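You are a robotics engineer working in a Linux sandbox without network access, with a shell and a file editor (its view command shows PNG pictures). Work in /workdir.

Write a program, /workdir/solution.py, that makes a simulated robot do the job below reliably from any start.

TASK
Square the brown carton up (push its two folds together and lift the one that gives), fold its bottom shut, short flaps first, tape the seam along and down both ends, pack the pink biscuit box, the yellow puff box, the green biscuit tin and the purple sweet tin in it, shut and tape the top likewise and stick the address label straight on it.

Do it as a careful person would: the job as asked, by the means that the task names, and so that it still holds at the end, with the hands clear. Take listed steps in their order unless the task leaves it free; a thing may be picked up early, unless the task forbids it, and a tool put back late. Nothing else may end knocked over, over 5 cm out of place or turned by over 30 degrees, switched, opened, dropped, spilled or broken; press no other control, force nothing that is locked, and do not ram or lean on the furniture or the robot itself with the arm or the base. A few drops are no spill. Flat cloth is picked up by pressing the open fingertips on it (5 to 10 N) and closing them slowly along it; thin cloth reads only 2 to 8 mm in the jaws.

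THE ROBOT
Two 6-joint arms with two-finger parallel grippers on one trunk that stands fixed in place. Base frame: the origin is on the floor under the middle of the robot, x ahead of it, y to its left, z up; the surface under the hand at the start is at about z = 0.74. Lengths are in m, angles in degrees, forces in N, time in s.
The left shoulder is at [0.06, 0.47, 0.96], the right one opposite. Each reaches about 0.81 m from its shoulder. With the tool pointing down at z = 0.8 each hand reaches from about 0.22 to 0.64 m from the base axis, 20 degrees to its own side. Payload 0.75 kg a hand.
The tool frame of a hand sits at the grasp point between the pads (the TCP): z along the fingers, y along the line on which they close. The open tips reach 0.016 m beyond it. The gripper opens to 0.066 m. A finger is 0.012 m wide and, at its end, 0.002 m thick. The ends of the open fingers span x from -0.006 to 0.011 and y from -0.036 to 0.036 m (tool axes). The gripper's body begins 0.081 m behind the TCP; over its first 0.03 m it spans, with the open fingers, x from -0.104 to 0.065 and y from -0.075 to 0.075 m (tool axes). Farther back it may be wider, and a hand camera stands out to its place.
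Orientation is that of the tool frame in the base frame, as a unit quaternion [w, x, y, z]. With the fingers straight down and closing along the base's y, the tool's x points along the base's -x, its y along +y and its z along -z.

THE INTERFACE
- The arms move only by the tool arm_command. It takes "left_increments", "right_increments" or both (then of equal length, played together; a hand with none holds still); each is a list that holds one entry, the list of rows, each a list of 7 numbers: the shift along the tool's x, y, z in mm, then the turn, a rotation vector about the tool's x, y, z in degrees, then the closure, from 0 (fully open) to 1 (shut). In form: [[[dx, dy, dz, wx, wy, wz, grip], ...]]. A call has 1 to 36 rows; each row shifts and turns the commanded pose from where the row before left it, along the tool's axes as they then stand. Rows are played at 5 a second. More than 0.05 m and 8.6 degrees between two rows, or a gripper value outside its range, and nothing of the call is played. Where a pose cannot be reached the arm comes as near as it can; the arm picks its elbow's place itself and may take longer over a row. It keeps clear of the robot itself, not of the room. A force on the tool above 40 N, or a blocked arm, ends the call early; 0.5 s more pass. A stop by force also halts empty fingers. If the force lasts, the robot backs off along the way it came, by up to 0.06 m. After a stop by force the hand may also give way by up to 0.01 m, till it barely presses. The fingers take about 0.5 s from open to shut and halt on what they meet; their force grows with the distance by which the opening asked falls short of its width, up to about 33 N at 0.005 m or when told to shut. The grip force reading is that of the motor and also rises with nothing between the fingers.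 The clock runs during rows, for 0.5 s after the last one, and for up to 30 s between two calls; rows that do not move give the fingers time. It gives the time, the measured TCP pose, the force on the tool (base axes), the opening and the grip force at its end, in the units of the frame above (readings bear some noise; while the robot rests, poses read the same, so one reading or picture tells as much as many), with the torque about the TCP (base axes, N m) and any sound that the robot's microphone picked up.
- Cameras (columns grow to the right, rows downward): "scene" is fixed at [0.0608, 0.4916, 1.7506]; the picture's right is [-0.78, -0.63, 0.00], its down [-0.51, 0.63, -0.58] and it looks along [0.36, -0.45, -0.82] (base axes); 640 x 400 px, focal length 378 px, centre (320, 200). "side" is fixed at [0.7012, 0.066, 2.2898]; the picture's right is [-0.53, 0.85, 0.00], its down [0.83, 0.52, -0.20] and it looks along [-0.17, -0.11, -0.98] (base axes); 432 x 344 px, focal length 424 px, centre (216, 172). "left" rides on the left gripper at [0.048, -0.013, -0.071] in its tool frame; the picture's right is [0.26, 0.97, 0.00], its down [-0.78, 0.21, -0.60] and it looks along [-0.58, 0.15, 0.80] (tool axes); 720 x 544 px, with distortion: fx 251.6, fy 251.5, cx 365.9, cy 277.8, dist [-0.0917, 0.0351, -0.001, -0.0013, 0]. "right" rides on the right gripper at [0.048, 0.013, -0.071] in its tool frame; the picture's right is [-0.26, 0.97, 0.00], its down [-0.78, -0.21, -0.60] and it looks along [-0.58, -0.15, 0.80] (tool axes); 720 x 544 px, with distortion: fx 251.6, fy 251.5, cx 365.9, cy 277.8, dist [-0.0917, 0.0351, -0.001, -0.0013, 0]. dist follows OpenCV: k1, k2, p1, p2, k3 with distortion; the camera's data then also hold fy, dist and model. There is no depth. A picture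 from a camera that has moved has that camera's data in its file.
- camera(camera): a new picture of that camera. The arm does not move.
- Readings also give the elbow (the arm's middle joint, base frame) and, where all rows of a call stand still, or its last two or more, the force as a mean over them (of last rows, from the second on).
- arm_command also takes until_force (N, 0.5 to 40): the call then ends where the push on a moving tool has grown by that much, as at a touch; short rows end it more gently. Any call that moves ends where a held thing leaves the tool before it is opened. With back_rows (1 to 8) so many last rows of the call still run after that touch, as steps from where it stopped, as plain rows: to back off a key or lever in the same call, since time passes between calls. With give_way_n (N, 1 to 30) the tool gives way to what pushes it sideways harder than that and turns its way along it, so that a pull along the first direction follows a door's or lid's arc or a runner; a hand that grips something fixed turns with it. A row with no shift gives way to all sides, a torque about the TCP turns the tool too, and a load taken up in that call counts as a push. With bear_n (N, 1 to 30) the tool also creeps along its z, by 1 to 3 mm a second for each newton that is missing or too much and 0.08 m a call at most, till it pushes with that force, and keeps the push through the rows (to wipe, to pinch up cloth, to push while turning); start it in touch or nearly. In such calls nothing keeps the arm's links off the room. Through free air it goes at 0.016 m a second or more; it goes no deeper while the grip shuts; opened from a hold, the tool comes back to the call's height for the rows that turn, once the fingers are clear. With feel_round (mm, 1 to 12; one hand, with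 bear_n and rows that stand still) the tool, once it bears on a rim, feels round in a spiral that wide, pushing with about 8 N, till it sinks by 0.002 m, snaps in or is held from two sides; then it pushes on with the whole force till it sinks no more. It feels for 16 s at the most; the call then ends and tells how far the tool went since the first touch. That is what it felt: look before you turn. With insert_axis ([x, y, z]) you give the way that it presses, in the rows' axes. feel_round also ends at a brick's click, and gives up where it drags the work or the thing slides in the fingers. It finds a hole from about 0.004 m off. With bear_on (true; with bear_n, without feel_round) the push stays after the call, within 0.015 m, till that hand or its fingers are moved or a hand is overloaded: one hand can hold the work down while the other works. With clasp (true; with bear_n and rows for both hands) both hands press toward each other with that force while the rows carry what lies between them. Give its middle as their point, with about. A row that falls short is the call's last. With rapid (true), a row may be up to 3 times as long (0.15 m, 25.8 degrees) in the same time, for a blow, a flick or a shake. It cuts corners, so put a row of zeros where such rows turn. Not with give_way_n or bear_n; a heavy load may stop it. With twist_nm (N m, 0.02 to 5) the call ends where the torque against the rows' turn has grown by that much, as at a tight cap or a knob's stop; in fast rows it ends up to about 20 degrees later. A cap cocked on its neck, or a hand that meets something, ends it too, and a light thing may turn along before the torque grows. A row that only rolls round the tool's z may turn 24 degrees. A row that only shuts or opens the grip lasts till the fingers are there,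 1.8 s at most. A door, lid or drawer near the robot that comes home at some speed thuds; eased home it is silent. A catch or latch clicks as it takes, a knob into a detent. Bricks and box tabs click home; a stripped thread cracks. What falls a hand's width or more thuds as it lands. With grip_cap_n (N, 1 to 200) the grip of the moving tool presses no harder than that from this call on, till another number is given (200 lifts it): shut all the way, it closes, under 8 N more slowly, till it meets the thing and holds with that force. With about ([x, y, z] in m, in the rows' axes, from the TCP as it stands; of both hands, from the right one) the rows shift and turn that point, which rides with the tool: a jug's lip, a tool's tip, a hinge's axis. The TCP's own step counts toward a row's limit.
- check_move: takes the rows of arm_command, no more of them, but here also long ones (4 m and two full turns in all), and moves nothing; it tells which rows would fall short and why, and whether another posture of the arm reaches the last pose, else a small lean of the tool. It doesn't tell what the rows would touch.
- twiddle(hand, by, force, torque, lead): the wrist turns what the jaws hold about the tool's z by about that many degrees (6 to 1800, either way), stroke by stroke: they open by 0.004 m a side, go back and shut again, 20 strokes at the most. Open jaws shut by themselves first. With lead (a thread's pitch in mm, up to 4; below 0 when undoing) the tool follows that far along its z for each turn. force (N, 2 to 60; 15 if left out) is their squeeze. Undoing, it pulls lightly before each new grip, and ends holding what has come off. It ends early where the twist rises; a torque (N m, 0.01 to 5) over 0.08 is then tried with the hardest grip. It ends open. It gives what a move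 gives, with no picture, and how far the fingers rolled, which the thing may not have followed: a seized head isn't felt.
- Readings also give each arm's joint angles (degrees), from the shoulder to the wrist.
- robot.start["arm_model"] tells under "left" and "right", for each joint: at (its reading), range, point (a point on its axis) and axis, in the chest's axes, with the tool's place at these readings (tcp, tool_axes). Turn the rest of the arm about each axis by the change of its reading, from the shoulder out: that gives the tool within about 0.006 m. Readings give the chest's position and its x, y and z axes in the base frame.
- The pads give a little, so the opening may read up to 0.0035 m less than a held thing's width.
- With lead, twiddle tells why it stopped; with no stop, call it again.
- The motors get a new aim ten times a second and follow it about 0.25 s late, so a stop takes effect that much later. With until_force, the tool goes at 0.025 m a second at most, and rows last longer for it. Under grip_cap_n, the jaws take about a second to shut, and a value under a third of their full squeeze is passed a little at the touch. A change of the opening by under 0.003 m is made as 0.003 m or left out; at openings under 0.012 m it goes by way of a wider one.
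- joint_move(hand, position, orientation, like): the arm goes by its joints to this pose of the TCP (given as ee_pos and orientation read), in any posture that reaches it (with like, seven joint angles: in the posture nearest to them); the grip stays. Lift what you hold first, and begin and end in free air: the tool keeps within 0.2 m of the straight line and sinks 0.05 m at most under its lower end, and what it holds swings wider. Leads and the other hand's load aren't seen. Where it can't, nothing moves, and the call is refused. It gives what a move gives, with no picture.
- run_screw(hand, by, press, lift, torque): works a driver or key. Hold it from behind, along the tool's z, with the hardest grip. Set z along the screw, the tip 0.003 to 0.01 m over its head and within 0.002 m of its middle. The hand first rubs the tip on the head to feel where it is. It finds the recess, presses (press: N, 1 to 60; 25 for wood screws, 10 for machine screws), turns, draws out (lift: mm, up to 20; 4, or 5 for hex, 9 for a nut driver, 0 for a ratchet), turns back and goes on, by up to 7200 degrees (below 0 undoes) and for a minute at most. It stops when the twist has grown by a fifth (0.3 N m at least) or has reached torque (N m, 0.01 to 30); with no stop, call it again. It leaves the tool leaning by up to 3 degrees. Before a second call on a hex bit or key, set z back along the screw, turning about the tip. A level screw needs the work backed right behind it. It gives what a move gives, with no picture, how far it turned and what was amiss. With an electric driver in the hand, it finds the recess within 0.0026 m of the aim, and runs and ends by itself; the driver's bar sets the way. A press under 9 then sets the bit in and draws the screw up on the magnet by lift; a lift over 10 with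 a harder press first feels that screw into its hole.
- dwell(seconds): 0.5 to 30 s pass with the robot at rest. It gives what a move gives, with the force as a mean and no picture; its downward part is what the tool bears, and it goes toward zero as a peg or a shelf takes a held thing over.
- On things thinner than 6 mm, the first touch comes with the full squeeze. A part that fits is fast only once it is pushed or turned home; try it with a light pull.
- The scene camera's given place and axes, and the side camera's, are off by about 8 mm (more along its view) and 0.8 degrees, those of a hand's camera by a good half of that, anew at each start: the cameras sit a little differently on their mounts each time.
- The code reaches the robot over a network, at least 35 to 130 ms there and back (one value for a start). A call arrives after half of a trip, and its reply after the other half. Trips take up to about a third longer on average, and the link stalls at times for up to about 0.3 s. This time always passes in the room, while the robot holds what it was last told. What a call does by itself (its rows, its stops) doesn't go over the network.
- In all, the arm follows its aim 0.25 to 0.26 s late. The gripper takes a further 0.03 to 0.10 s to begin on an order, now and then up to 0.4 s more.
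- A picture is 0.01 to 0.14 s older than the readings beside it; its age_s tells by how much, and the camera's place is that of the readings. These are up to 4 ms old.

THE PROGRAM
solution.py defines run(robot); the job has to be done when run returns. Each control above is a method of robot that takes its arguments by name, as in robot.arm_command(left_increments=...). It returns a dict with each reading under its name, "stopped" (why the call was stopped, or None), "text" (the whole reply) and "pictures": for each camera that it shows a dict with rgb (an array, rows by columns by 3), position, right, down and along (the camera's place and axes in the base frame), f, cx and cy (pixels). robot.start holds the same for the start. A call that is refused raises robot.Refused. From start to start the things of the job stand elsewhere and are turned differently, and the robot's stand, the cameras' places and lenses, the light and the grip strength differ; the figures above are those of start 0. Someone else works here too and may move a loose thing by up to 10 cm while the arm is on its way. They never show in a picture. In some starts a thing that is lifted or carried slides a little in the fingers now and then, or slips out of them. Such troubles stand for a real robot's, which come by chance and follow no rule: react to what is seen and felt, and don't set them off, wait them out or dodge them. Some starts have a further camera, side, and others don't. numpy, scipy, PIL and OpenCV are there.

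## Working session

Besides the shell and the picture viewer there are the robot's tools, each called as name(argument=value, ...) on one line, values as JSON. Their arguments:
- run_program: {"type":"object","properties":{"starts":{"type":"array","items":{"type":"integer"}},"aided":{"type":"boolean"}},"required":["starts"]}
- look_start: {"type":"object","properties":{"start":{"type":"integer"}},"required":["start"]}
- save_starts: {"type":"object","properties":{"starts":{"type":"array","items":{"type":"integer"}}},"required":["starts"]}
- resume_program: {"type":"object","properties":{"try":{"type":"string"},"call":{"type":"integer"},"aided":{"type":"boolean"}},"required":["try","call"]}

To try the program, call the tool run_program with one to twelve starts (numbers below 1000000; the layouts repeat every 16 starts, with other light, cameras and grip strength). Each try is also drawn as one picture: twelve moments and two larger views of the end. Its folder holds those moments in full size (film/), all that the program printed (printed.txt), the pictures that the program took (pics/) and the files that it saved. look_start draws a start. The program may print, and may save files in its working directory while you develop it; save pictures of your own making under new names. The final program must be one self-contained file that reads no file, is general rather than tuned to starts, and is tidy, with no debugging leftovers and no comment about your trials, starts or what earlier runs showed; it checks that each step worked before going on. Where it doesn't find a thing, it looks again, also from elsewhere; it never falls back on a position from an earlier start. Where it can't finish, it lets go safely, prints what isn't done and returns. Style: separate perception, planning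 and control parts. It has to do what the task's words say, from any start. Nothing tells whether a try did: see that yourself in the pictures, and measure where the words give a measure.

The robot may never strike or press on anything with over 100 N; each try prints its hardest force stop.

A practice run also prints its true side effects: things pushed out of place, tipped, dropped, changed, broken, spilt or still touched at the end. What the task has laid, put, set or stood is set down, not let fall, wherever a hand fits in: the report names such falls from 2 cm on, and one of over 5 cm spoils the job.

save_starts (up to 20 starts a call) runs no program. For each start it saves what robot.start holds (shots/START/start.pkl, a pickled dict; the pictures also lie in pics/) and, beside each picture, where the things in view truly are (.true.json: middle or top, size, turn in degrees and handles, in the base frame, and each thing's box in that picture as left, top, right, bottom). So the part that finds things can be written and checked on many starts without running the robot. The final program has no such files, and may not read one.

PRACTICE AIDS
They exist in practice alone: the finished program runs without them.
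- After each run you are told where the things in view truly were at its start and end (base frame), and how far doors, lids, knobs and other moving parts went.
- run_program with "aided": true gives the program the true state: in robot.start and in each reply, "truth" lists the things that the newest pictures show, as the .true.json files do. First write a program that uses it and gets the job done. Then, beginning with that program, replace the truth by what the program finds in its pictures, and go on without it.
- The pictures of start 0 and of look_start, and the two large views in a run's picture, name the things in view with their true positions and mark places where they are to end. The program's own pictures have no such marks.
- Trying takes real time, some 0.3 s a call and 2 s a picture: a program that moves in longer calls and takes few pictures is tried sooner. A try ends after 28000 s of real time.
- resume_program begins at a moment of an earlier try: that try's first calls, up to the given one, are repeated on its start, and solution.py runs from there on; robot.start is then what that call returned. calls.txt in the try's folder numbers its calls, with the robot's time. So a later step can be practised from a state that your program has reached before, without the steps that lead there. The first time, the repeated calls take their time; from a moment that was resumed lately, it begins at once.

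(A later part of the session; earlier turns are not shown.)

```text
truly, at the end (base frame, m): brown carton middle [0.454, 0.024, 0.79], turned -40.0 degrees; pink biscuit box middle [0.43, -0.009, 0.765], turned -41.0 degrees; brown carton inside top [0.404, -0.035, 0.748], turned -40.0 degrees; yellow puff box middle [0.385, -0.064, 0.765], turned -41.0 degrees; green biscuit tin middle [0.43, -0.015, 0.802], turned -32.0 degrees; purple sweet tin middle [0.388, -0.064, 0.802], turned -31.0 degrees; address label middle [0.391, -0.057, 0.84], turned 50.0 degrees; blue tape gun middle [0.389, -0.38, 0.769], turned 8.0 degrees; order board middle [0.402, 0.322, 0.744], turned -81.0 degrees; label feeder middle [0.596, -0.331, 0.777], turned -89.0 degrees; brown carton right top flap middle [0.462, -0.086, 0.831], turned to 94.3 degrees (shut 90.0, open 0.0); brown carton back top flap middle [0.384, -0.069, 0.838], turned to 90.4 degrees (shut 90.0, open 0.0); brown carton back wall middle [0.36, -0.098, 0.79], turned to 92.5 degrees (shut 90.0, open 0.0); brown carton right wall middle [0.492, -0.109, 0.79], turned to 87.5 degrees (shut 90.0, open 0.0); brown carton front top flap middle [0.429, -0.006, 0.838], turned to 90.4 degrees (shut 90.0, open 0.0); brown carton back bottom flap middle [0.384, -0.069, 0.742], turned to 90.0 degrees (shut 90.0, open 0.0)
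truly, parts that move: brown carton left bottom flap turns from 90 (shut) to 0 (open) degrees: 0 at the start, -0.3 to 162.1 on the way, 89.7 at the end; brown carton front bottom flap turns from 90 (shut) to 0 (open) degrees: 0 at the start, -0.9 to 90.5 on the way, 90 at the end; brown carton left wall turns from 90 (shut) to 0 (open) degrees: 2 at the start, 2 to 135 on the way, 87.5 at the end; brown carton back bottom flap turns from 90 (shut) to 0 (open) degrees: 0 at the start, -0.4 to 90.5 on the way, 90 at the end; brown carton back wall turns from 90 (shut) to 0 (open) degrees: 178 at the start, 45 to 178 on the way, 92.5 at the end; brown carton left top flap turns from 90 (shut) to 0 (open) degrees: 0 at the start, 0 to 163.1 on the way, 94.5 at the end; brown carton right bottom flap turns from 90 (shut) to 0 (open) degrees: -0 at the start, -0.3 to 161.4 on the way, 89.7 at the end; brown carton front top flap turns from 90 (shut) to 0 (open) degrees: 0 at the start, -67.9 to 90.4 on the way, 90.4 at the end
Trouble in trying to tape the bottom: the tape does not cover the seam and both ends
Trouble in trying to tape the bottom: the tape does not cover the seam and both ends
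Trouble in trying to tape the top: stopped in row 14 (right hand): the held thing left the tool; the commanded pose is now the measured one
Trouble in trying to tape the top: stopped in row 20 (right hand): the held thing left the tool; the commanded pose is now the measured one
The carton is packed, taped and labelled.

start 326: the program ran to its end; ended at 922 s after 563 calls; force stops 0; side effects: none; picture: runs/147_start326/film.png
truly, at the start (base frame, m): pink biscuit box middle [0.492, 0.281, 0.766], turned 33.0 degrees; brown carton inside top [0.433, 0.028, 0.818], turned -116.0 degrees; yellow puff box middle [0.439, 0.361, 0.766], turned 33.0 degrees; green biscuit tin middle [0.582, 0.34, 0.766], turned 33.0 degrees; purple sweet tin middle [0.53, 0.42, 0.766], turned 33.0 degrees; address label middle [0.673, -0.36, 0.815], turned -92.0 degrees; brown carton back bottom flap middle [0.327, -0.087, 0.751], turned to 0.0 degrees (shut 90.0, open 0.0); brown carton back wall middle [0.404, -0.125, 0.751], turned to 178.0 degrees (shut 90.0, open 0.0); brown carton right wall middle [0.389, -0.157, 0.744], turned to 2.0 degrees (shut 90.0, open 0.0); brown carton front bottom flap middle [0.393, 0.048, 0.742], turned to 0.0 degrees (shut 90.0, open 0.0); brown carton back top flap middle [0.482, -0.163, 0.751], turned to 0.0 degrees (shut 90.0, open 0.0); brown carton left bottom flap middle [0.412, 0.078, 0.748], turned to 0.0 degrees (shut 90.0, open 0.0); brown carton left wall middle [0.486, 0.041, 0.748], turned to 2.0 degrees (shut 90.0, open 0.0); brown carton front top flap middle [0.548, -0.029, 0.742], turned to 0.0 degrees (shut 90.0, open 0.0); brown carton left top flap middle [0.56, 0.004, 0.748], turned to 0.0 degrees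 (shut 90.0, open 0.0); order board middle [0.503, 0.346, 0.744], turned 33.0 degrees
truly, at the end (base frame, m): brown carton middle [0.452, 0.016, 0.79], turned -40.0 degrees; pink biscuit box middle [0.427, -0.018, 0.765], turned 140.0 degrees; brown carton inside top [0.402, -0.043, 0.748], turned -40.0 degrees; yellow puff box middle [0.38, -0.068, 0.765], turned 140.0 degrees; green biscuit tin middle [0.428, -0.023, 0.802], turned 82.0 degrees; purple sweet tin middle [0.387, -0.068, 0.802], turned 84.0 degrees; address label middle [0.385, -0.067, 0.84], turned 50.0 degrees; blue tape gun middle [0.459, -0.376, 0.769], turned 10.0 degrees; order board middle [0.503, 0.346, 0.744], turned 33.0 degrees; brown carton right top flap middle [0.46, -0.094, 0.829], turned to 97.1 degrees (shut 90.0, open 0.0); brown carton back top flap middle [0.382, -0.076, 0.838], turned to 90.5 degrees (shut 90.0, open 0.0); brown carton back wall middle [0.357, -0.105, 0.79], turned to 92.5 degrees (shut 90.0, open 0.0); brown carton right wall middle [0.49, -0.117, 0.79], turned to 87.5 degrees (shut 90.0, open 0.0); brown carton front top flap middle [0.427, -0.013, 0.838], turned to 90.5 degrees (shut 90.0, open 0.0); brown carton back bottom flap middle [0.382, -0.076, 0.742], turned to 90.0 degrees (shut 90.0, open 0.0); label feeder middle [0.699, -0.361, 0.777], turned -92.0 degrees
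truly, parts that move: brown carton back bottom flap turns from 90 (shut) to 0 (open) degrees: 0 at the start, -1.4 to 90.5 on the way, 90 at the end; brown carton back wall turns from 90 (shut) to 0 (open) degrees: 178 at the start, 45 to 178 on the way, 92.5 at the end; brown carton right wall turns from 90 (shut) to 0 (open) degrees: 2 at the start, 2 to 135 on the way, 87.5 at the end; brown carton front bottom flap turns from 90 (shut) to 0 (open) degrees: 0 at the start, -1.4 to 90.5 on the way, 90 at the end; brown carton back top flap turns from 90 (shut) to 0 (open) degrees: 0 at the start, -73.5 to 90.5 on the way, 90.5 at the end; brown carton left bottom flap turns from 90 (shut) to 0 (open) degrees: 0 at the start, 0 to 168.8 on the way, 89.7 at the end; brown carton left wall turns from 90 (shut) to 0 (open) degrees: 2 at the start, 2 to 135 on the way, 87.5 at the end; brown carton front top flap turns from 90 (shut) to 0 (open) degrees: 0 at the start, -68.7 to 90.5 on the way, 90.5 at the end
The carton is packed, taped and labelled.

start 327: the program ran to its end; ended at 1136 s after 685 calls; force stops 0; side effects: none; picture: runs/147_start327/film.png
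truly, at the start (base frame, m): brown carton middle [0.311, 0.059, 0.742], turned -63.0 degrees; pink biscuit box middle [0.457, 0.376, 0.766], turned 152.0 degrees; brown carton inside top [0.274, 0.04, 0.818], turned -63.0 degrees; yellow puff box middle [0.412, 0.291, 0.766], turned 152.0 degrees; green biscuit tin middle [0.361, 0.426, 0.766], turned 152.0 degrees; purple sweet tin middle [0.316, 0.341, 0.766], turned 152.0 degrees; address label middle [0.568, -0.416, 0.815], turned -97.0 degrees; brown carton left bottom flap middle [0.222, 0.052, 0.748], turned to 0.0 degrees (shut 90.0, open 0.0); brown carton front bottom flap middle [0.235, 0.019, 0.742], turned to 0.0 degrees (shut 90.0, open 0.0); brown carton left wall middle [0.295, 0.09, 0.748], turned to 2.0 degrees (shut 90.0, open 0.0); brown carton back bottom flap middle [0.304, -0.114, 0.751], turned to 0.0 degrees (shut 90.0, open 0.0); brown carton back wall middle [0.38, -0.074, 0.751], turned to 178.0 degrees (shut 90.0, open 0.0); order board middle [0.394, 0.354, 0.744], turned 152.0 degrees; brown carton left top flap middle [0.368, 0.128, 0.748], turned to 0.0 degrees (shut 90.0, open 0.0); brown carton front top flap middle [0.388, 0.099, 0.742], turned to 0.0 degrees (shut 90.0, open 0.0); brown carton back top flap middle [0.457, -0.034, 0.751], turned to 0.0 degrees (shut 90.0, open 0.0)
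truly, at the end (base frame, m): brown carton middle [0.42, 0.037, 0.79], turned -41.0 degrees; pink biscuit box middle [0.394, 0.005, 0.765], turned 139.0 degrees; brown carton inside top [0.369, -0.02, 0.748], turned -41.0 degrees; yellow puff box middle [0.349, -0.048, 0.765], turned 139.0 degrees; green biscuit tin middle [0.396, 0.002, 0.802], turned -158.0 degrees; purple sweet tin middle [0.354, -0.048, 0.802], turned -160.0 degrees; address label middle [0.569, -0.416, 0.815], turned -97.0 degrees; blue tape gun middle [0.473, -0.371, 0.803], turned 171.0 degrees; order board middle [0.394, 0.354, 0.744], turned 152.0 degrees; label feeder middle [0.594, -0.419, 0.777], turned -97.0 degrees; brown carton right top flap middle [0.426, -0.073, 0.831], turned to 95.3 degrees (shut 90.0, open 0.0); brown carton right wall middle [0.455, -0.097, 0.79], turned to 87.5 degrees (shut 90.0, open 0.0); brown carton back top flap middle [0.348, -0.053, 0.838], turned to 90.4 degrees (shut 90.0, open 0.0); brown carton back wall middle [0.323, -0.082, 0.79], turned to 92.5 degrees (shut 90.0, open 0.0); brown carton left top flap middle [0.317, 0.027, 0.832], turned to 93.1 degrees (shut 90.0, open 0.0); brown carton front top flap middle [0.395, 0.008, 0.838], turned to 90.4 degrees (shut 90.0, open 0.0)
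truly, parts that move: brown carton left bottom flap turns from 90 (shut) to 0 (open) degrees: 0 at the start, -0.2 to 163.1 on the way, 89.7 at the end; brown carton front bottom flap turns from 90 (shut) to 0 (open) degrees: 0 at the start, -0.7 to 90.5 on the way, 90 at the end; brown carton left wall turns from 90 (shut) to 0 (open) degrees: 2 at the start, 2 to 135 on the way, 87.5 at the end; brown carton back bottom flap turns from 90 (shut) to 0 (open) degrees: 0 at the start, -0.6 to 90.5 on the way, 90 at the end; brown carton back wall turns from 90 (shut) to 0 (open) degrees: 178 at the start, 45 to 178 on the way, 92.5 at the end; brown carton left top flap turns from 90 (shut) to 0 (open) degrees: 0 at the start, 0 to 164.7 on the way, 93.1 at the end; brown carton front top flap turns from 90 (shut) to 0 (open) degrees: 0 at the start, -67 to 90.4 on the way, 90.4 at the end; brown carton back top flap turns from 90 (shut) to 0 (open) degrees: 0 at the start, -71.3 to 90.5 on the way, 90.4 at the end
Trouble in trying to tape the top: the tape does not cover the seam and both ends
Trouble in trying to tape the top: the roller is not on top of the carton
Trouble in trying to tape the top: the fingers do not pass round the tape gun
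Trouble in trying to tape the top: the fingers do not pass round the tape gun
Not done: tape the top; stick the label on; take the hands away

start 328: the program ran to its end; ended at 1117 s after 661 calls; force stops 0; side effects: none; picture: runs/147_start328/film.png
truly, at the start (base frame, m): brown carton middle [0.342, 0.026, 0.742], turned -60.0 degrees; pink biscuit box middle [0.287, 0.351, 0.766], turned 0.0 degrees; brown carton inside top [0.305, 0.005, 0.818], turned -60.0 degrees; yellow puff box middle [0.288, 0.447, 0.766], turned 0.0 degrees; green biscuit tin middle [0.395, 0.351, 0.766], turned 0.0 degrees; purple sweet tin middle [0.396, 0.447, 0.766], turned 0.0 degrees; address label middle [0.559, -0.341, 0.815], turned -89.0 degrees; brown carton left bottom flap middle [0.253, 0.015, 0.748], turned to 0.0 degrees (shut 90.0, open 0.0); brown carton left wall middle [0.324, 0.057, 0.748], turned to 2.0 degrees (shut 90.0, open 0.0); brown carton front bottom flap middle [0.267, -0.017, 0.742], turned to 0.0 degrees (shut 90.0, open 0.0); brown carton left top flap middle [0.396, 0.098, 0.748], turned to 0.0 degrees (shut 90.0, open 0.0); order board middle [0.332, 0.399, 0.744], turned 0.0 degrees; brown carton front top flap middle [0.417, 0.07, 0.742], turned to 0.0 degrees (shut 90.0, open 0.0); brown carton back bottom flap middle [0.343, -0.147, 0.751], turned to 0.0 degrees (shut 90.0, open 0.0); brown carton back wall middle [0.417, -0.103, 0.751], turned to 178.0 degrees (shut 90.0, open 0.0); brown carton back top flap middle [0.492, -0.06, 0.751], turned to 0.0 degrees (shut 90.0, open 0.0)
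truly, at the end (base frame, m): brown carton middle [0.444, 0.019, 0.79], turned -38.0 degrees; pink biscuit box middle [0.423, -0.011, 0.765], turned -40.0 degrees; yellow puff box middle [0.375, -0.066, 0.765], turned -39.0 degrees; green biscuit tin middle [0.421, -0.018, 0.802], turned 51.0 degrees; purple sweet tin middle [0.383, -0.065, 0.802], turned 52.0 degrees; address label middle [0.383, -0.063, 0.84], turned 53.0 degrees; blue tape gun middle [0.374, -0.372, 0.769], turned 8.0 degrees; order board middle [0.332, 0.399, 0.744], turned 0.0 degrees; label feeder middle [0.585, -0.341, 0.777], turned -89.0 degrees; brown carton right top flap middle [0.456, -0.09, 0.83], turned to 95.5 degrees (shut 90.0, open 0.0); brown carton back top flap middle [0.378, -0.075, 0.838], turned to 90.4 degrees (shut 90.0, open 0.0); brown carton back wall middle [0.354, -0.105, 0.79], turned to 92.4 degrees (shut 90.0, open 0.0); brown carton right wall middle [0.487, -0.112, 0.79], turned to 87.6 degrees (shut 90.0, open 0.0); brown carton front top flap middle [0.421, -0.011, 0.838], turned to 90.4 degrees (shut 90.0, open 0.0); brown carton back bottom flap middle [0.378, -0.075, 0.742], turned to 90.0 degrees (shut 90.0, open 0.0); brown carton left top flap middle [0.342, 0.004, 0.83], turned to 95.8 degrees (shut 90.0, open 0.0)
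truly, parts that move: brown carton left bottom flap turns from 90 (shut) to 0 (open) degrees: 0 at the start, 0 to 162.4 on the way, 89.7 at the end; brown carton left wall turns from 90 (shut) to 0 (open) degrees: 2 at the start, 2 to 135 on the way, 87.6 at the end; brown carton front bottom flap turns from 90 (shut) to 0 (open) degrees: 0 at the start, -1.2 to 90.4 on the way, 90 at the end; brown carton left top flap turns from 90 (shut) to 0 (open) degrees: 0 at the start, 0 to 164.5 on the way, 95.8 at the end; brown carton front top flap turns from 90 (shut) to 0 (open) degrees: 0 at the start, -66.6 to 90.5 on the way, 90.4 at the end; brown carton back bottom flap turns from 90 (shut) to 0 (open) degrees: 0 at the start, -1.4 to 90.4 on the way, 90 at the end; brown carton back wall turns from 90 (shut) to 0 (open) degrees: 178 at the start, 45 to 178 on the way, 92.4 at the end; brown carton back top flap turns from 90 (shut) to 0 (open) degrees: 0 at the start, -69.8 to 90.5 on the way, 90.4 at the end
Trouble in trying to tape the top: the tape does not cover the seam and both ends
The carton is packed, taped and labelled.

start 329: the program ran to its end; ended at 958 s after 556 calls; force stops 0; side effects: none; picture: runs/147_start329/film.png
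truly, at the start (base frame, m): brown carton middle [0.401, 0.11, 0.742], turned -117.0 degrees; pink biscuit box middle [0.434, 0.437, 0.766], turned 173.0 degrees; brown carton inside top [0.363, 0.129, 0.818], turned -117.0 degrees; yellow puff box middle [0.423, 0.342, 0.766], turned 173.0 degrees; green biscuit tin middle [0.327, 0.449, 0.766], turned 173.0 degrees; purple sweet tin middle [0.316, 0.354, 0.766], turned 173.0 degrees; address label middle [0.565, -0.326, 0.815], turned -85.0 degrees; brown carton back bottom flap middle [0.256, 0.015, 0.751], turned to 0.0 degrees (shut 90.0, open 0.0); brown carton back wall middle [0.333, -0.024, 0.751], turned to 178.0 degrees (shut 90.0, open 0.0); brown carton front bottom flap middle [0.324, 0.149, 0.742], turned to 0.0 degrees (shut 90.0, open 0.0); brown carton left bottom flap middle [0.343, 0.178, 0.748], turned to 0.0 degrees (shut 90.0, open 0.0); brown carton back top flap middle [0.41, -0.063, 0.751], turned to 0.0 degrees (shut 90.0, open 0.0); brown carton left wall middle [0.417, 0.141, 0.748], turned to 2.0 degrees (shut 90.0, open 0.0); order board middle [0.384, 0.394, 0.744], turned 173.0 degrees; brown carton front top flap middle [0.478, 0.071, 0.742], turned to 0.0 degrees (shut 90.0, open 0.0); brown carton left top flap middle [0.49, 0.104, 0.748], turned to 0.0 degrees (shut 90.0, open 0.0)
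truly, at the end (base frame, m): brown carton middle [0.45, 0.02, 0.79], turned -40.0 degrees; pink biscuit box middle [0.425, -0.011, 0.765], turned 140.0 degrees; yellow puff box middle [0.379, -0.064, 0.765], turned 142.0 degrees; green biscuit tin middle [0.425, -0.016, 0.802], turned -137.0 degrees; purple sweet tin middle [0.385, -0.063, 0.802], turned -136.0 degrees; address label middle [0.381, -0.061, 0.84], turned 50.0 degrees; blue tape gun middle [0.356, -0.381, 0.769], turned 9.0 degrees; order board middle [0.384, 0.394, 0.744], turned 173.0 degrees; label feeder middle [0.591, -0.323, 0.777], turned -85.0 degrees; brown carton right top flap middle [0.459, -0.089, 0.83], turned to 95.9 degrees (shut 90.0, open 0.0); brown carton back top flap middle [0.381, -0.073, 0.838], turned to 90.4 degrees (shut 90.0, open 0.0); brown carton back wall middle [0.357, -0.102, 0.79], turned to 92.5 degrees (shut 90.0, open 0.0); brown carton right wall middle [0.489, -0.112, 0.79], turned to 87.5 degrees (shut 90.0, open 0.0); brown carton front top flap middle [0.426, -0.009, 0.838], turned to 90.4 degrees (shut 90.0, open 0.0); brown carton back bottom flap middle [0.381, -0.073, 0.742], turned to 90.0 degrees (shut 90.0, open 0.0); brown carton left top flap middle [0.347, 0.007, 0.83], turned to 95.7 degrees (shut 90.0, open 0.0)
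truly, parts that move: brown carton back bottom flap turns from 90 (shut) to 0 (open) degrees: 0 at the start, 0 to 90.5 on the way, 90 at the end; brown carton back wall turns from 90 (shut) to 0 (open) degrees: 178 at the start, 45 to 178 on the way, 92.5 at the end; brown carton front bottom flap turns from 90 (shut) to 0 (open) degrees: 0 at the start, 0 to 90.5 on the way, 90 at the end; brown carton left bottom flap turns from 90 (shut) to 0 (open) degrees: 0 at the start, 0 to 163.8 on the way, 89.7 at the end; brown carton back top flap turns from 90 (shut) to 0 (open) degrees: 0 at the start, -72.5 to 90.5 on the way, 90.4 at the end; brown carton left wall turns from 90 (shut) to 0 (open) degrees: 2 at the start, 2 to 135 on the way, 87.5 at the end; brown carton front top flap turns from 90 (shut) to 0 (open) degrees: 0 at the start, -68.2 to 90.5 on the way, 90.4 at the end; brown carton left top flap turns from 90 (shut) to 0 (open) degrees: 0 at the start, 0 to 166.2 on the way, 95.7 at the end
The carton is packed, taped and labelled.
```

```bash
cd /workdir/dev; diff bak4/c_control.py c_control.py; diff bak4/z_run.py z_run.py; diff bak4/a_geom.py a_geom.py; diff bak4/d_job.py d_job.py | head -60; diff <(cat bak4/a_geom.py bak4/b_vision.py bak4/b_zplan.py bak4/c_control.py bak4/d_job.py bak4/z_run.py) final_134.py | head; cat ends.py; ls ../runs/147_start327 ../runs/147_start327/film; sed -n '240,262p' ../runs/147_start322/calls.txt
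```

```text
9c9
< from collections import deque
---
> from collections import Counter, deque
17d16
< from scipy.optimize import least_squares
21c21
<           (0.34, 0.38, -60, 15), (0.45, 0.52, 20, 5), (0.6, 0.4, 0, 25))
---
>           (0.4, 0.2, -20, 0), (0.34, 0.38, -60, 15), (0.45, 0.52, 20, 5), (0.6, 0.4, 0, 25))
26c26,27
< HANDLE_WIDTHS, ROLL_WIDTHS = (0.019, 0.034), (0.043, 0.064)
---
> HANDLE_WIDTHS, ROLL_WIDTHS, GOODS_HEIGHTS = (0.019, 0.034), (0.043, 0.064), (0.031, 0.042)
> GENTLE, FIRM = 9, 200                                   # limits of the grip force
57c58
<         self.things = {}
---
>         self.things, self.surveyed, self.grips = {}, {}, Counter()
73c74
<                 *((f"pack the {name}", partial(self.pack, name)) for name in BOXES + TINS),
---
>                 *((f"pack the {name}", partial(self.pack, name)) for name in GOODS),
94c95
<         for hand, names in (("left", BOXES + TINS), ("right", (GUN, LABEL))):
---
>         for hand, names in (("left", GOODS), ("right", (GUN, LABEL))):
101c102
<         missing = [name for name in (*BOXES, *TINS, GUN, LABEL) if name not in self.things]
---
>         missing = [name for name in (*GOODS, GUN, LABEL) if name not in self.things]
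102a104
>         self.surveyed = dict(self.things)
111c113,119
<         hand = "left" if name in BOXES + TINS else "right"
---
>         hand = "left" if name in GOODS else "right"
> 
>         def look_for(expected, *outlook):
>             view = self.look(hand, *outlook)
>             view.in_the_way += self.carton.solids() if name in GOODS else []
>             return find_thing(view, name, expected)
> 
113c121
<             last = self.things[name] if outlook is None else find_thing(self.look(hand, *outlook), name)
---
>             last = self.things[name] if outlook is None else look_for(None, *outlook)
115c123
<                 place = find_thing(self.look(hand, last[:3, 3], *angles), name, last)
---
>                 place = look_for(last, last[:3, 3], *angles)
117c125
<                     closer = find_thing(self.look(hand, place[:3, 3], *CLOSE_LOOKS[0]), name, place)
---
>                     closer = look_for(place, place[:3, 3], *CLOSE_LOOKS[0])
291c299
<         body.hold(6, cap=200, left=shutting, right=shutting)
---
>         body.hold(6, cap=FIRM, left=shutting, right=shutting)
360c368
<         body.hold(5, cap=200, right=SHUT)
---
>         body.hold(5, cap=FIRM, right=SHUT)
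393c401
<                 self.lead_gun(partial(gun_righting, home=self.gun_home, obstacles=obstacles), ROLL_WIDTHS)
---
import glob,sys,cv2,json,numpy as np
rows=[]
for d in sorted(glob.glob(f'/workdir/runs/{sys.argv[1]}_start*/'))[int(sys.argv[2]):int(sys.argv[3])]:
    P=sorted((int(f.split('/')[-1].split('_')[0]),f) for f in glob.glob(d+'pics/*.png') if '/000_' not in f)
    ks=[i for i in range(1,len(P)-2) if P[i][0]-P[i-1][0]>=40 and 'right' in P[i][1] and P[i][0]>250]
    def first(i,h): return next(f for n,f in P[i+1:] if h in f.split('/')[-1])
    fs=[first(k,h) for k in (ks[0],ks[-1]) for h in('left','right')]+[P[-1][1]]; ims=[]
    for f in fs:
        im=cv2.imread(f)[::-1,::-1][200:520,170:550]; im=np.uint8(255*(im/max(120,np.percentile(im,99.5))).clip(0,1)**0.7); ims.append(cv2.resize(im,(300,252),interpolation=cv2.INTER_AREA))
    r=np.hstack(ims); cv2.putText(r,d.split('start')[1][:-1],(4,18),0,0.6,(0,0,255),2); rows.append(r)
cv2.imwrite(sys.argv[4],np.vstack(rows))
../runs/147_start327:
calls.txt
film
film.png
pics
printed.txt
solution.py

../runs/147_start327/film:
00_0s.png
01_36s.png
02_88s.png
03_130s.png
04_187s.png
05_261s.png
06_408s.png
07_571s.png
08_704s.png
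09_827s.png
10_1019s.png
11_1136s.png
240 372.6 s arm_command
241 373.8 s arm_command
242 375.3 s arm_command
243 377.5 s arm_command
244 378.7 s arm_command
245 383.6 s arm_command
246 384.4 s arm_command
247 386.7 s arm_command
248 388.9 s arm_command
249 391.4 s arm_command
250 397.8 s arm_command
251 399.6 s arm_command
252 400.7 s arm_command
253 401.7 s arm_command
254 402.5 s arm_command
255 403.6 s arm_command
256 404.8 s arm_command
257 409.4 s arm_command
258 413.3 s arm_command
259 414.5 s arm_command
260 418.6 s arm_command
261 421.8 s arm_command
262 423.7 s arm_command
```

View /workdir/runs/147_start327/film.png

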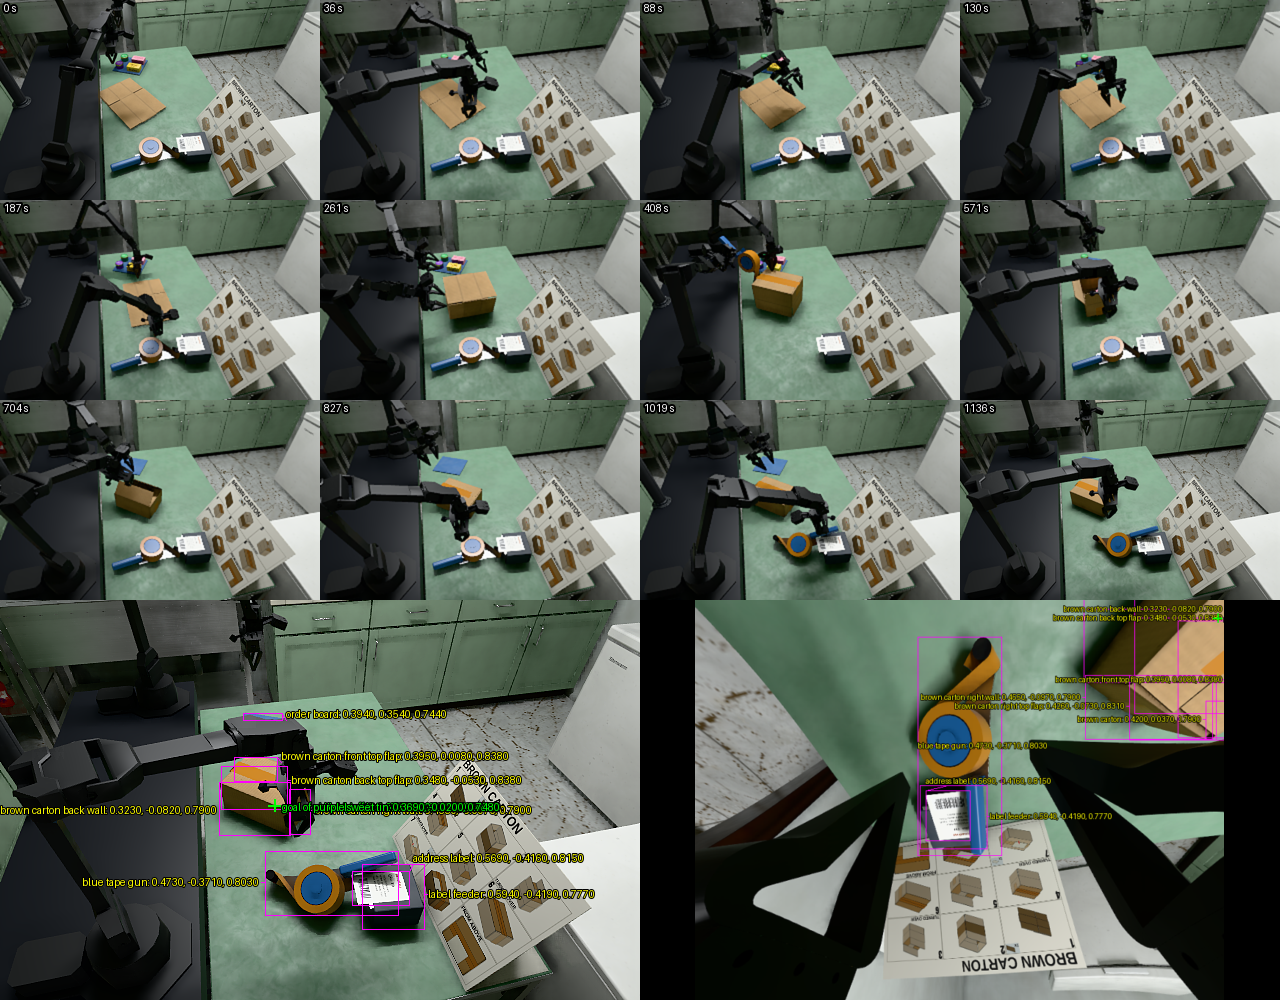

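View /workdir/runs/147_start320/film.png

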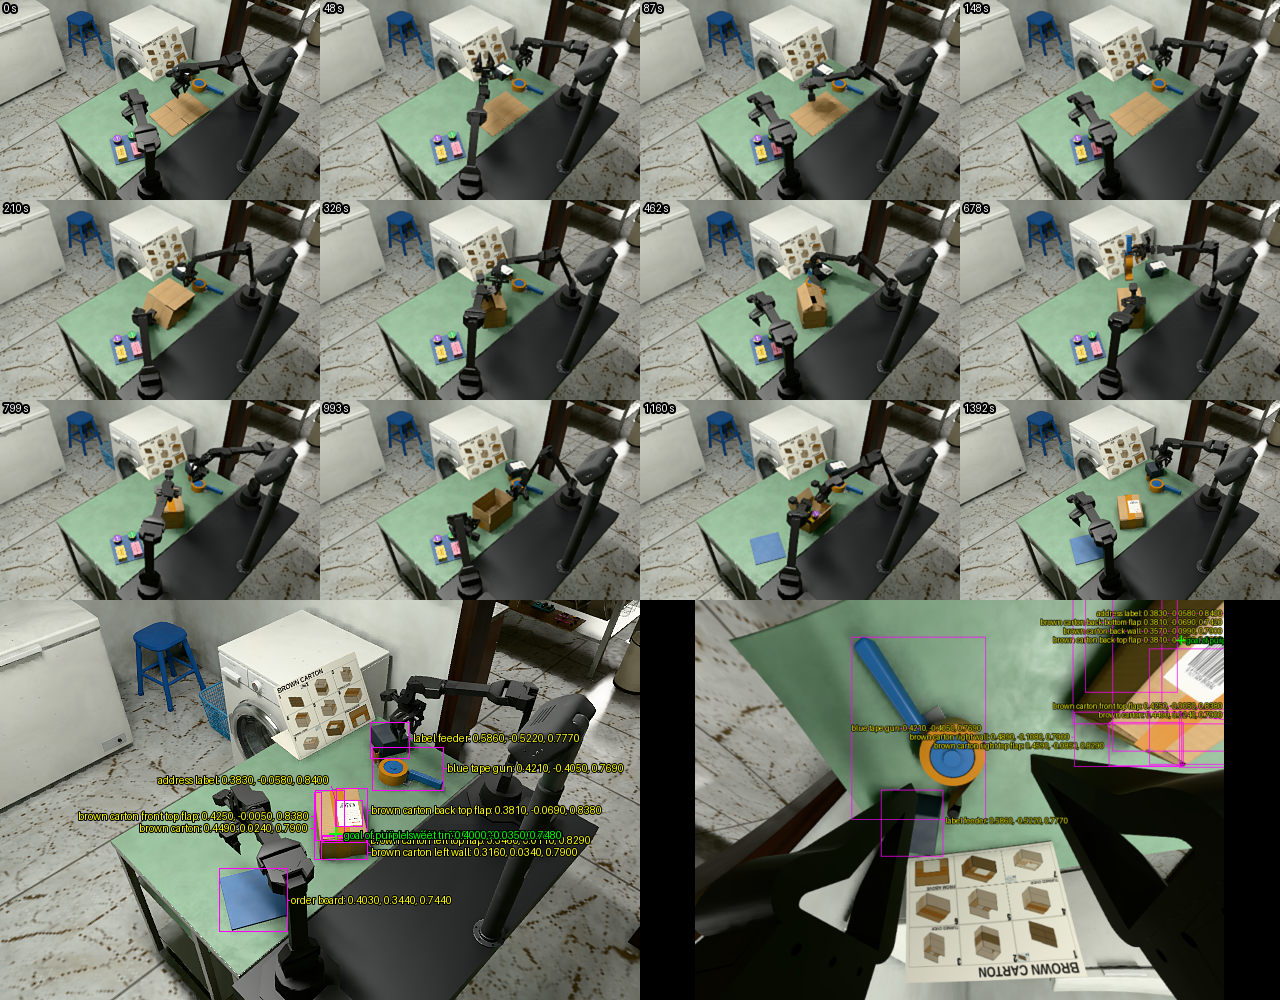

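```bash
cd /workdir/runs; for d in 1[23]?_start*/ ; do if [ -f $d/log.txt ]; then n=$(grep -c "> run_tape" $d/log.txt); t=$(grep "TROUBLE" $d/log.txt | cut -c1-60 | sed 's/ *TROUBLE [0-9]* //' | tr '\n' ';'); else n=-; t=$(grep Trouble $d/printed.txt | sed 's/Trouble in trying to //' | cut -c1-60| tr '\n' ';'); fi; case $d in 12[0-7]*|13[456]*) echo "$d $n $t" | cut -c1-250;; esac; done | awk 'NF>2' ; ls -d 12[0-7]_* 13[456]_* | wc -l; cd ../dev; sed -n '/^    def run_tape/,/^    def set_straight/p' d_job.py
```

```text
120_start132/ 0 the tape gun is not seen [('tidy_gun', 1709), ;the tape gun is not seen [('tidy_gun', 1709), ;
123_start210/ 2 stopped in row 23 (right hand): the held thing;stopped in row 5 (left hand): the held thing l;
123_start211/ 1 stopped in row 7 (left hand): the held thing l;stopped in row 18 (right hand): the held thing;the tape gun is not in the fingers [('lead_gun;the tape gun is not seen [('tidy_gun', 1728), ;the tape gun is not seen [('tidy_gun', 1728), 
123_start214/ 3 the tape does not cover the seam and both ends;the tape does not cover the seam and both ends;
123_start216/ 2 not seen: pink biscuit box [('survey', 1443), ;
124_start211/ 0 the tape gun lies out of reach [('lead_gun', 1;
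125_start211/ 0 the tape gun is not in the fingers [('lead_gun;
127_start218/ 2 stopped in row 5 (left hand): the held thing l;
127_start227/ 1 stopped in row 1 (right hand): the held thing ;the tape gun is not in the fingers [('lead_gun;the tape gun is not in the fingers [('lead_gun;the tape gun is not in the fingers [('lead_gun;
134_start305/ - pack the purple sweet tin: the purple sweet tin is not in th;
134_start308/ - pack the yellow puff box: stopped in row 12 (left hand): the;
135_start406/ 1 dropped [('pack', 1962), ('move', 1320), ('pla;stopped in row 8 (left hand): the held thing l;the pink biscuit box is not in the fingers [(';the pink biscuit box is not in the fingers [(';dropped [('pack', 1962), ('move', 1320), ('pla
135_start408/ 2 the tape does not cover the seam and both ends;dropped [('pack', 1962), ('move', 1320), ('pla;dropped [('pack', 1964), ('move', 1320), ('pla;dropped [('pack', 1962), ('move', 1320), ('pla;dropped [('pack', 1962), ('move', 1320), ('pla
136_start317/ - pack the purple sweet tin: the purple sweet tin is not in th;
48
    def run_tape(self, rim):
        """Roll the tape up the right end, along the seam and down the left end, and cut it by tipping the gun."""
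        body, right = self.body, self.right
        wall, top = END_WALL + ROLLER_RADIUS, 0.0015 + ROLLER_RADIUS
        lane = rim @ pose((self.lanes[0], 0, 0)) @ GUN_DROOP
        straight, miss = right.width, np.zeros(3)

        def roll(speed, along, up, *way, end=0):
            """Pressing on an end wall levers the jaws open; the opening tells how far the gun has turned in them."""
            twist = pose(R=rot_z(end * np.clip((right.width - straight) / OPENING_PER_TWIST, 0, 14)))
            body.press(right=rim[:3, :3] @ (0, along, up))
            body.move(speed, right=[lane @ shifted(with_roller(*place), -miss) @ inv(twist) for place in way])
            return at(inv(lane) @ right.pose @ twist, right.push_point) - (0, *way[-1][:2])

        def along_end(end, *way):
            for off, up, pitch, force in way:
                error = roll(0.03, -end * force, 0, (end * (wall + off), up, pitch, 11 * (end > 0)), end=end)
                miss[:] = np.clip(miss + error * (0.7, 0, 0.5), -0.012, 0.012)

        def along_seam(*way):
            for y, pitch, down in way:
                error = roll(0.04, 3, -down, (y, top, pitch))
                require(error[2] > (-0.009 if y < 0.07 else -0.05), "the roller is not on top of the carton")
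                miss[:] = np.clip((miss[0] + 0.7 * error[0], 0, -error[2]), -0.01, 0.012)

        right.push_point = at(inv(GUN_GRASP), ROLLER[:3, 3])
        body.approach(0.12, right=[lane @ with_roller(*place) for place in (
            (-0.15, 0.06, -45), (-0.14, -0.028, -76), (-wall, 0, -85), (-0.05, top, -25), (0.1, top, 0),
            (wall, 0, 35, 11))])
        body.press(left=rim[:3, :3] @ (0, -3, -18))
        body.hold(2, left=OPEN)
        along_end(-1, (0.008, -0.028, -76, 0), (0, -0.028, -76, 7), (0, -0.016, -81, 7), (0, -0.004, -85, 7))
        roll(0.03, 2, 2, (-wall, 0.012, -75), (-END_WALL - 0.004, top + 0.008, -50), end=-1)
        miss[1:] = 0
        roll(0.03, 1, 0, (-END_WALL + 0.006, top + 0.012, -38))
        roll(0.03, 2, -3, (-END_WALL + 0.008, top, -35))
        along_seam((-0.095, -30, 9), (-0.05, -25, 9))
        body.press(left=0)
        body.move(0.08, left=rim @ astride_seam(0.025))
        body.move(0.08, {"left": closure(0.002)}, left=[rim @ beside_seam(0.03), rim @ beside_seam(0.008)])
        body.press(left=-15 * Z)
        body.move(0.04, left=rim @ beside_seam(0))
        along_seam((0.01, -25, 9), (0.06, -22, 9), (0.094, -12, 9))
        roll(0.03, 0, 0, (0.105, top + 0.005, -5), (wall + 0.008, top + 0.003, 30, 9))
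        along_end(1, (0.014, -0.003, 35, 0), (0.008, -0.006, 35, 0), (0, -0.007, 35, 7), (0, -0.014, 32, 7),
                  (0, -0.022, 28, 7), (0, -0.03, 24, 7))
        roll(0.02, -6, 0, (wall, -0.03, 0, 6), end=1)
        roll(0.04, 0, 0, (wall + 0.03, -0.03, 0), (wall + 0.03, 0.04, -10), end=1)
        body.press(left=0)
        body.move(0.1, left=rim @ beside_seam(0.05))
        body.move(0.06, right=rim @ with_roller(0, 0.09, -20))
        right.push_point = FINGERTIP

    def seam_is_taped(self):
        rim = self.carton.rim
        faces = {"top": (rim @ pose(0.0015 * Z), 0.104),
                 **both(lambda h: (rim @ pose((0, SIDE[h] * END_WALL, -0.02), rot_x(-90 * SIDE[h])), 0.009))}
        seen = {name: [] for name in faces}
        for turn, tilt in ((0, 30), (-15, 42), (20, 36)):
            for hand, s in SIDE.items():
                azimuth = self.carton.yaw - s * (90 - turn) - 20 * (s < 0)
                view = self.look(hand, at(rim, (0, 0.08 * s, 0)), azimuth, tilt, 0.24)
                for name in ("top", hand):
                    seen[name].append(tape_cover(view, *faces[name]))
            if all(np.mean(np.fmax.reduce(covers) == 1) > 0.95 for covers in seen.values()):
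                return True
        return False

    # ---- turning over

    def set_straight(self):
```

```bash
cd /workdir/dev; cat > seams.py <<'EOF'
import glob,sys,cv2,json,numpy as np
rows=[]
for s in sys.argv[2:]:
    d=glob.glob(f'/workdir/runs/{s}*/')[0]
    P=sorted((int(f.split('/')[-1].split('_')[0]),f) for f in glob.glob(d+'pics/*.png') if '/000_' not in f)
    ks=[i for i in range(1,len(P)-2) if P[i][0]-P[i-1][0]>=30 and 'right' in P[i-1][1] and P[i][0]>230]
    def first(i,h): return next(((n,f) for n,f in P[i+1:] if h in f.split('/')[-1]),P[-1])
    for k in ks:
        ims=[]
        for n,f in (first(k,'left'),first(k,'right')):
            im=cv2.imread(f)[::-1,::-1][200:520,170:550]; im=np.uint8(255*(im/max(120,np.percentile(im,99.5))).clip(0,1)**0.7); ims.append(cv2.resize(im,(260,218),interpolation=cv2.INTER_AREA))
        r=np.hstack(ims); cv2.putText(r,f"{s[-3:]} {P[k-1][0]}-{P[k][0]}",(4,18),0,0.6,(0,0,255),2); rows.append(r)
rows+=[rows[0]*0]*(-len(rows)%3)
cv2.imwrite(sys.argv[1],np.vstack([np.hstack(rows[i:i+3]) for i in range(0,len(rows),3)]))
EOF
python3 seams.py /workdir/v/a.png 147_start322 147_start325 147_start327 147_start328 147_start320
```

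```text
(no output)
```

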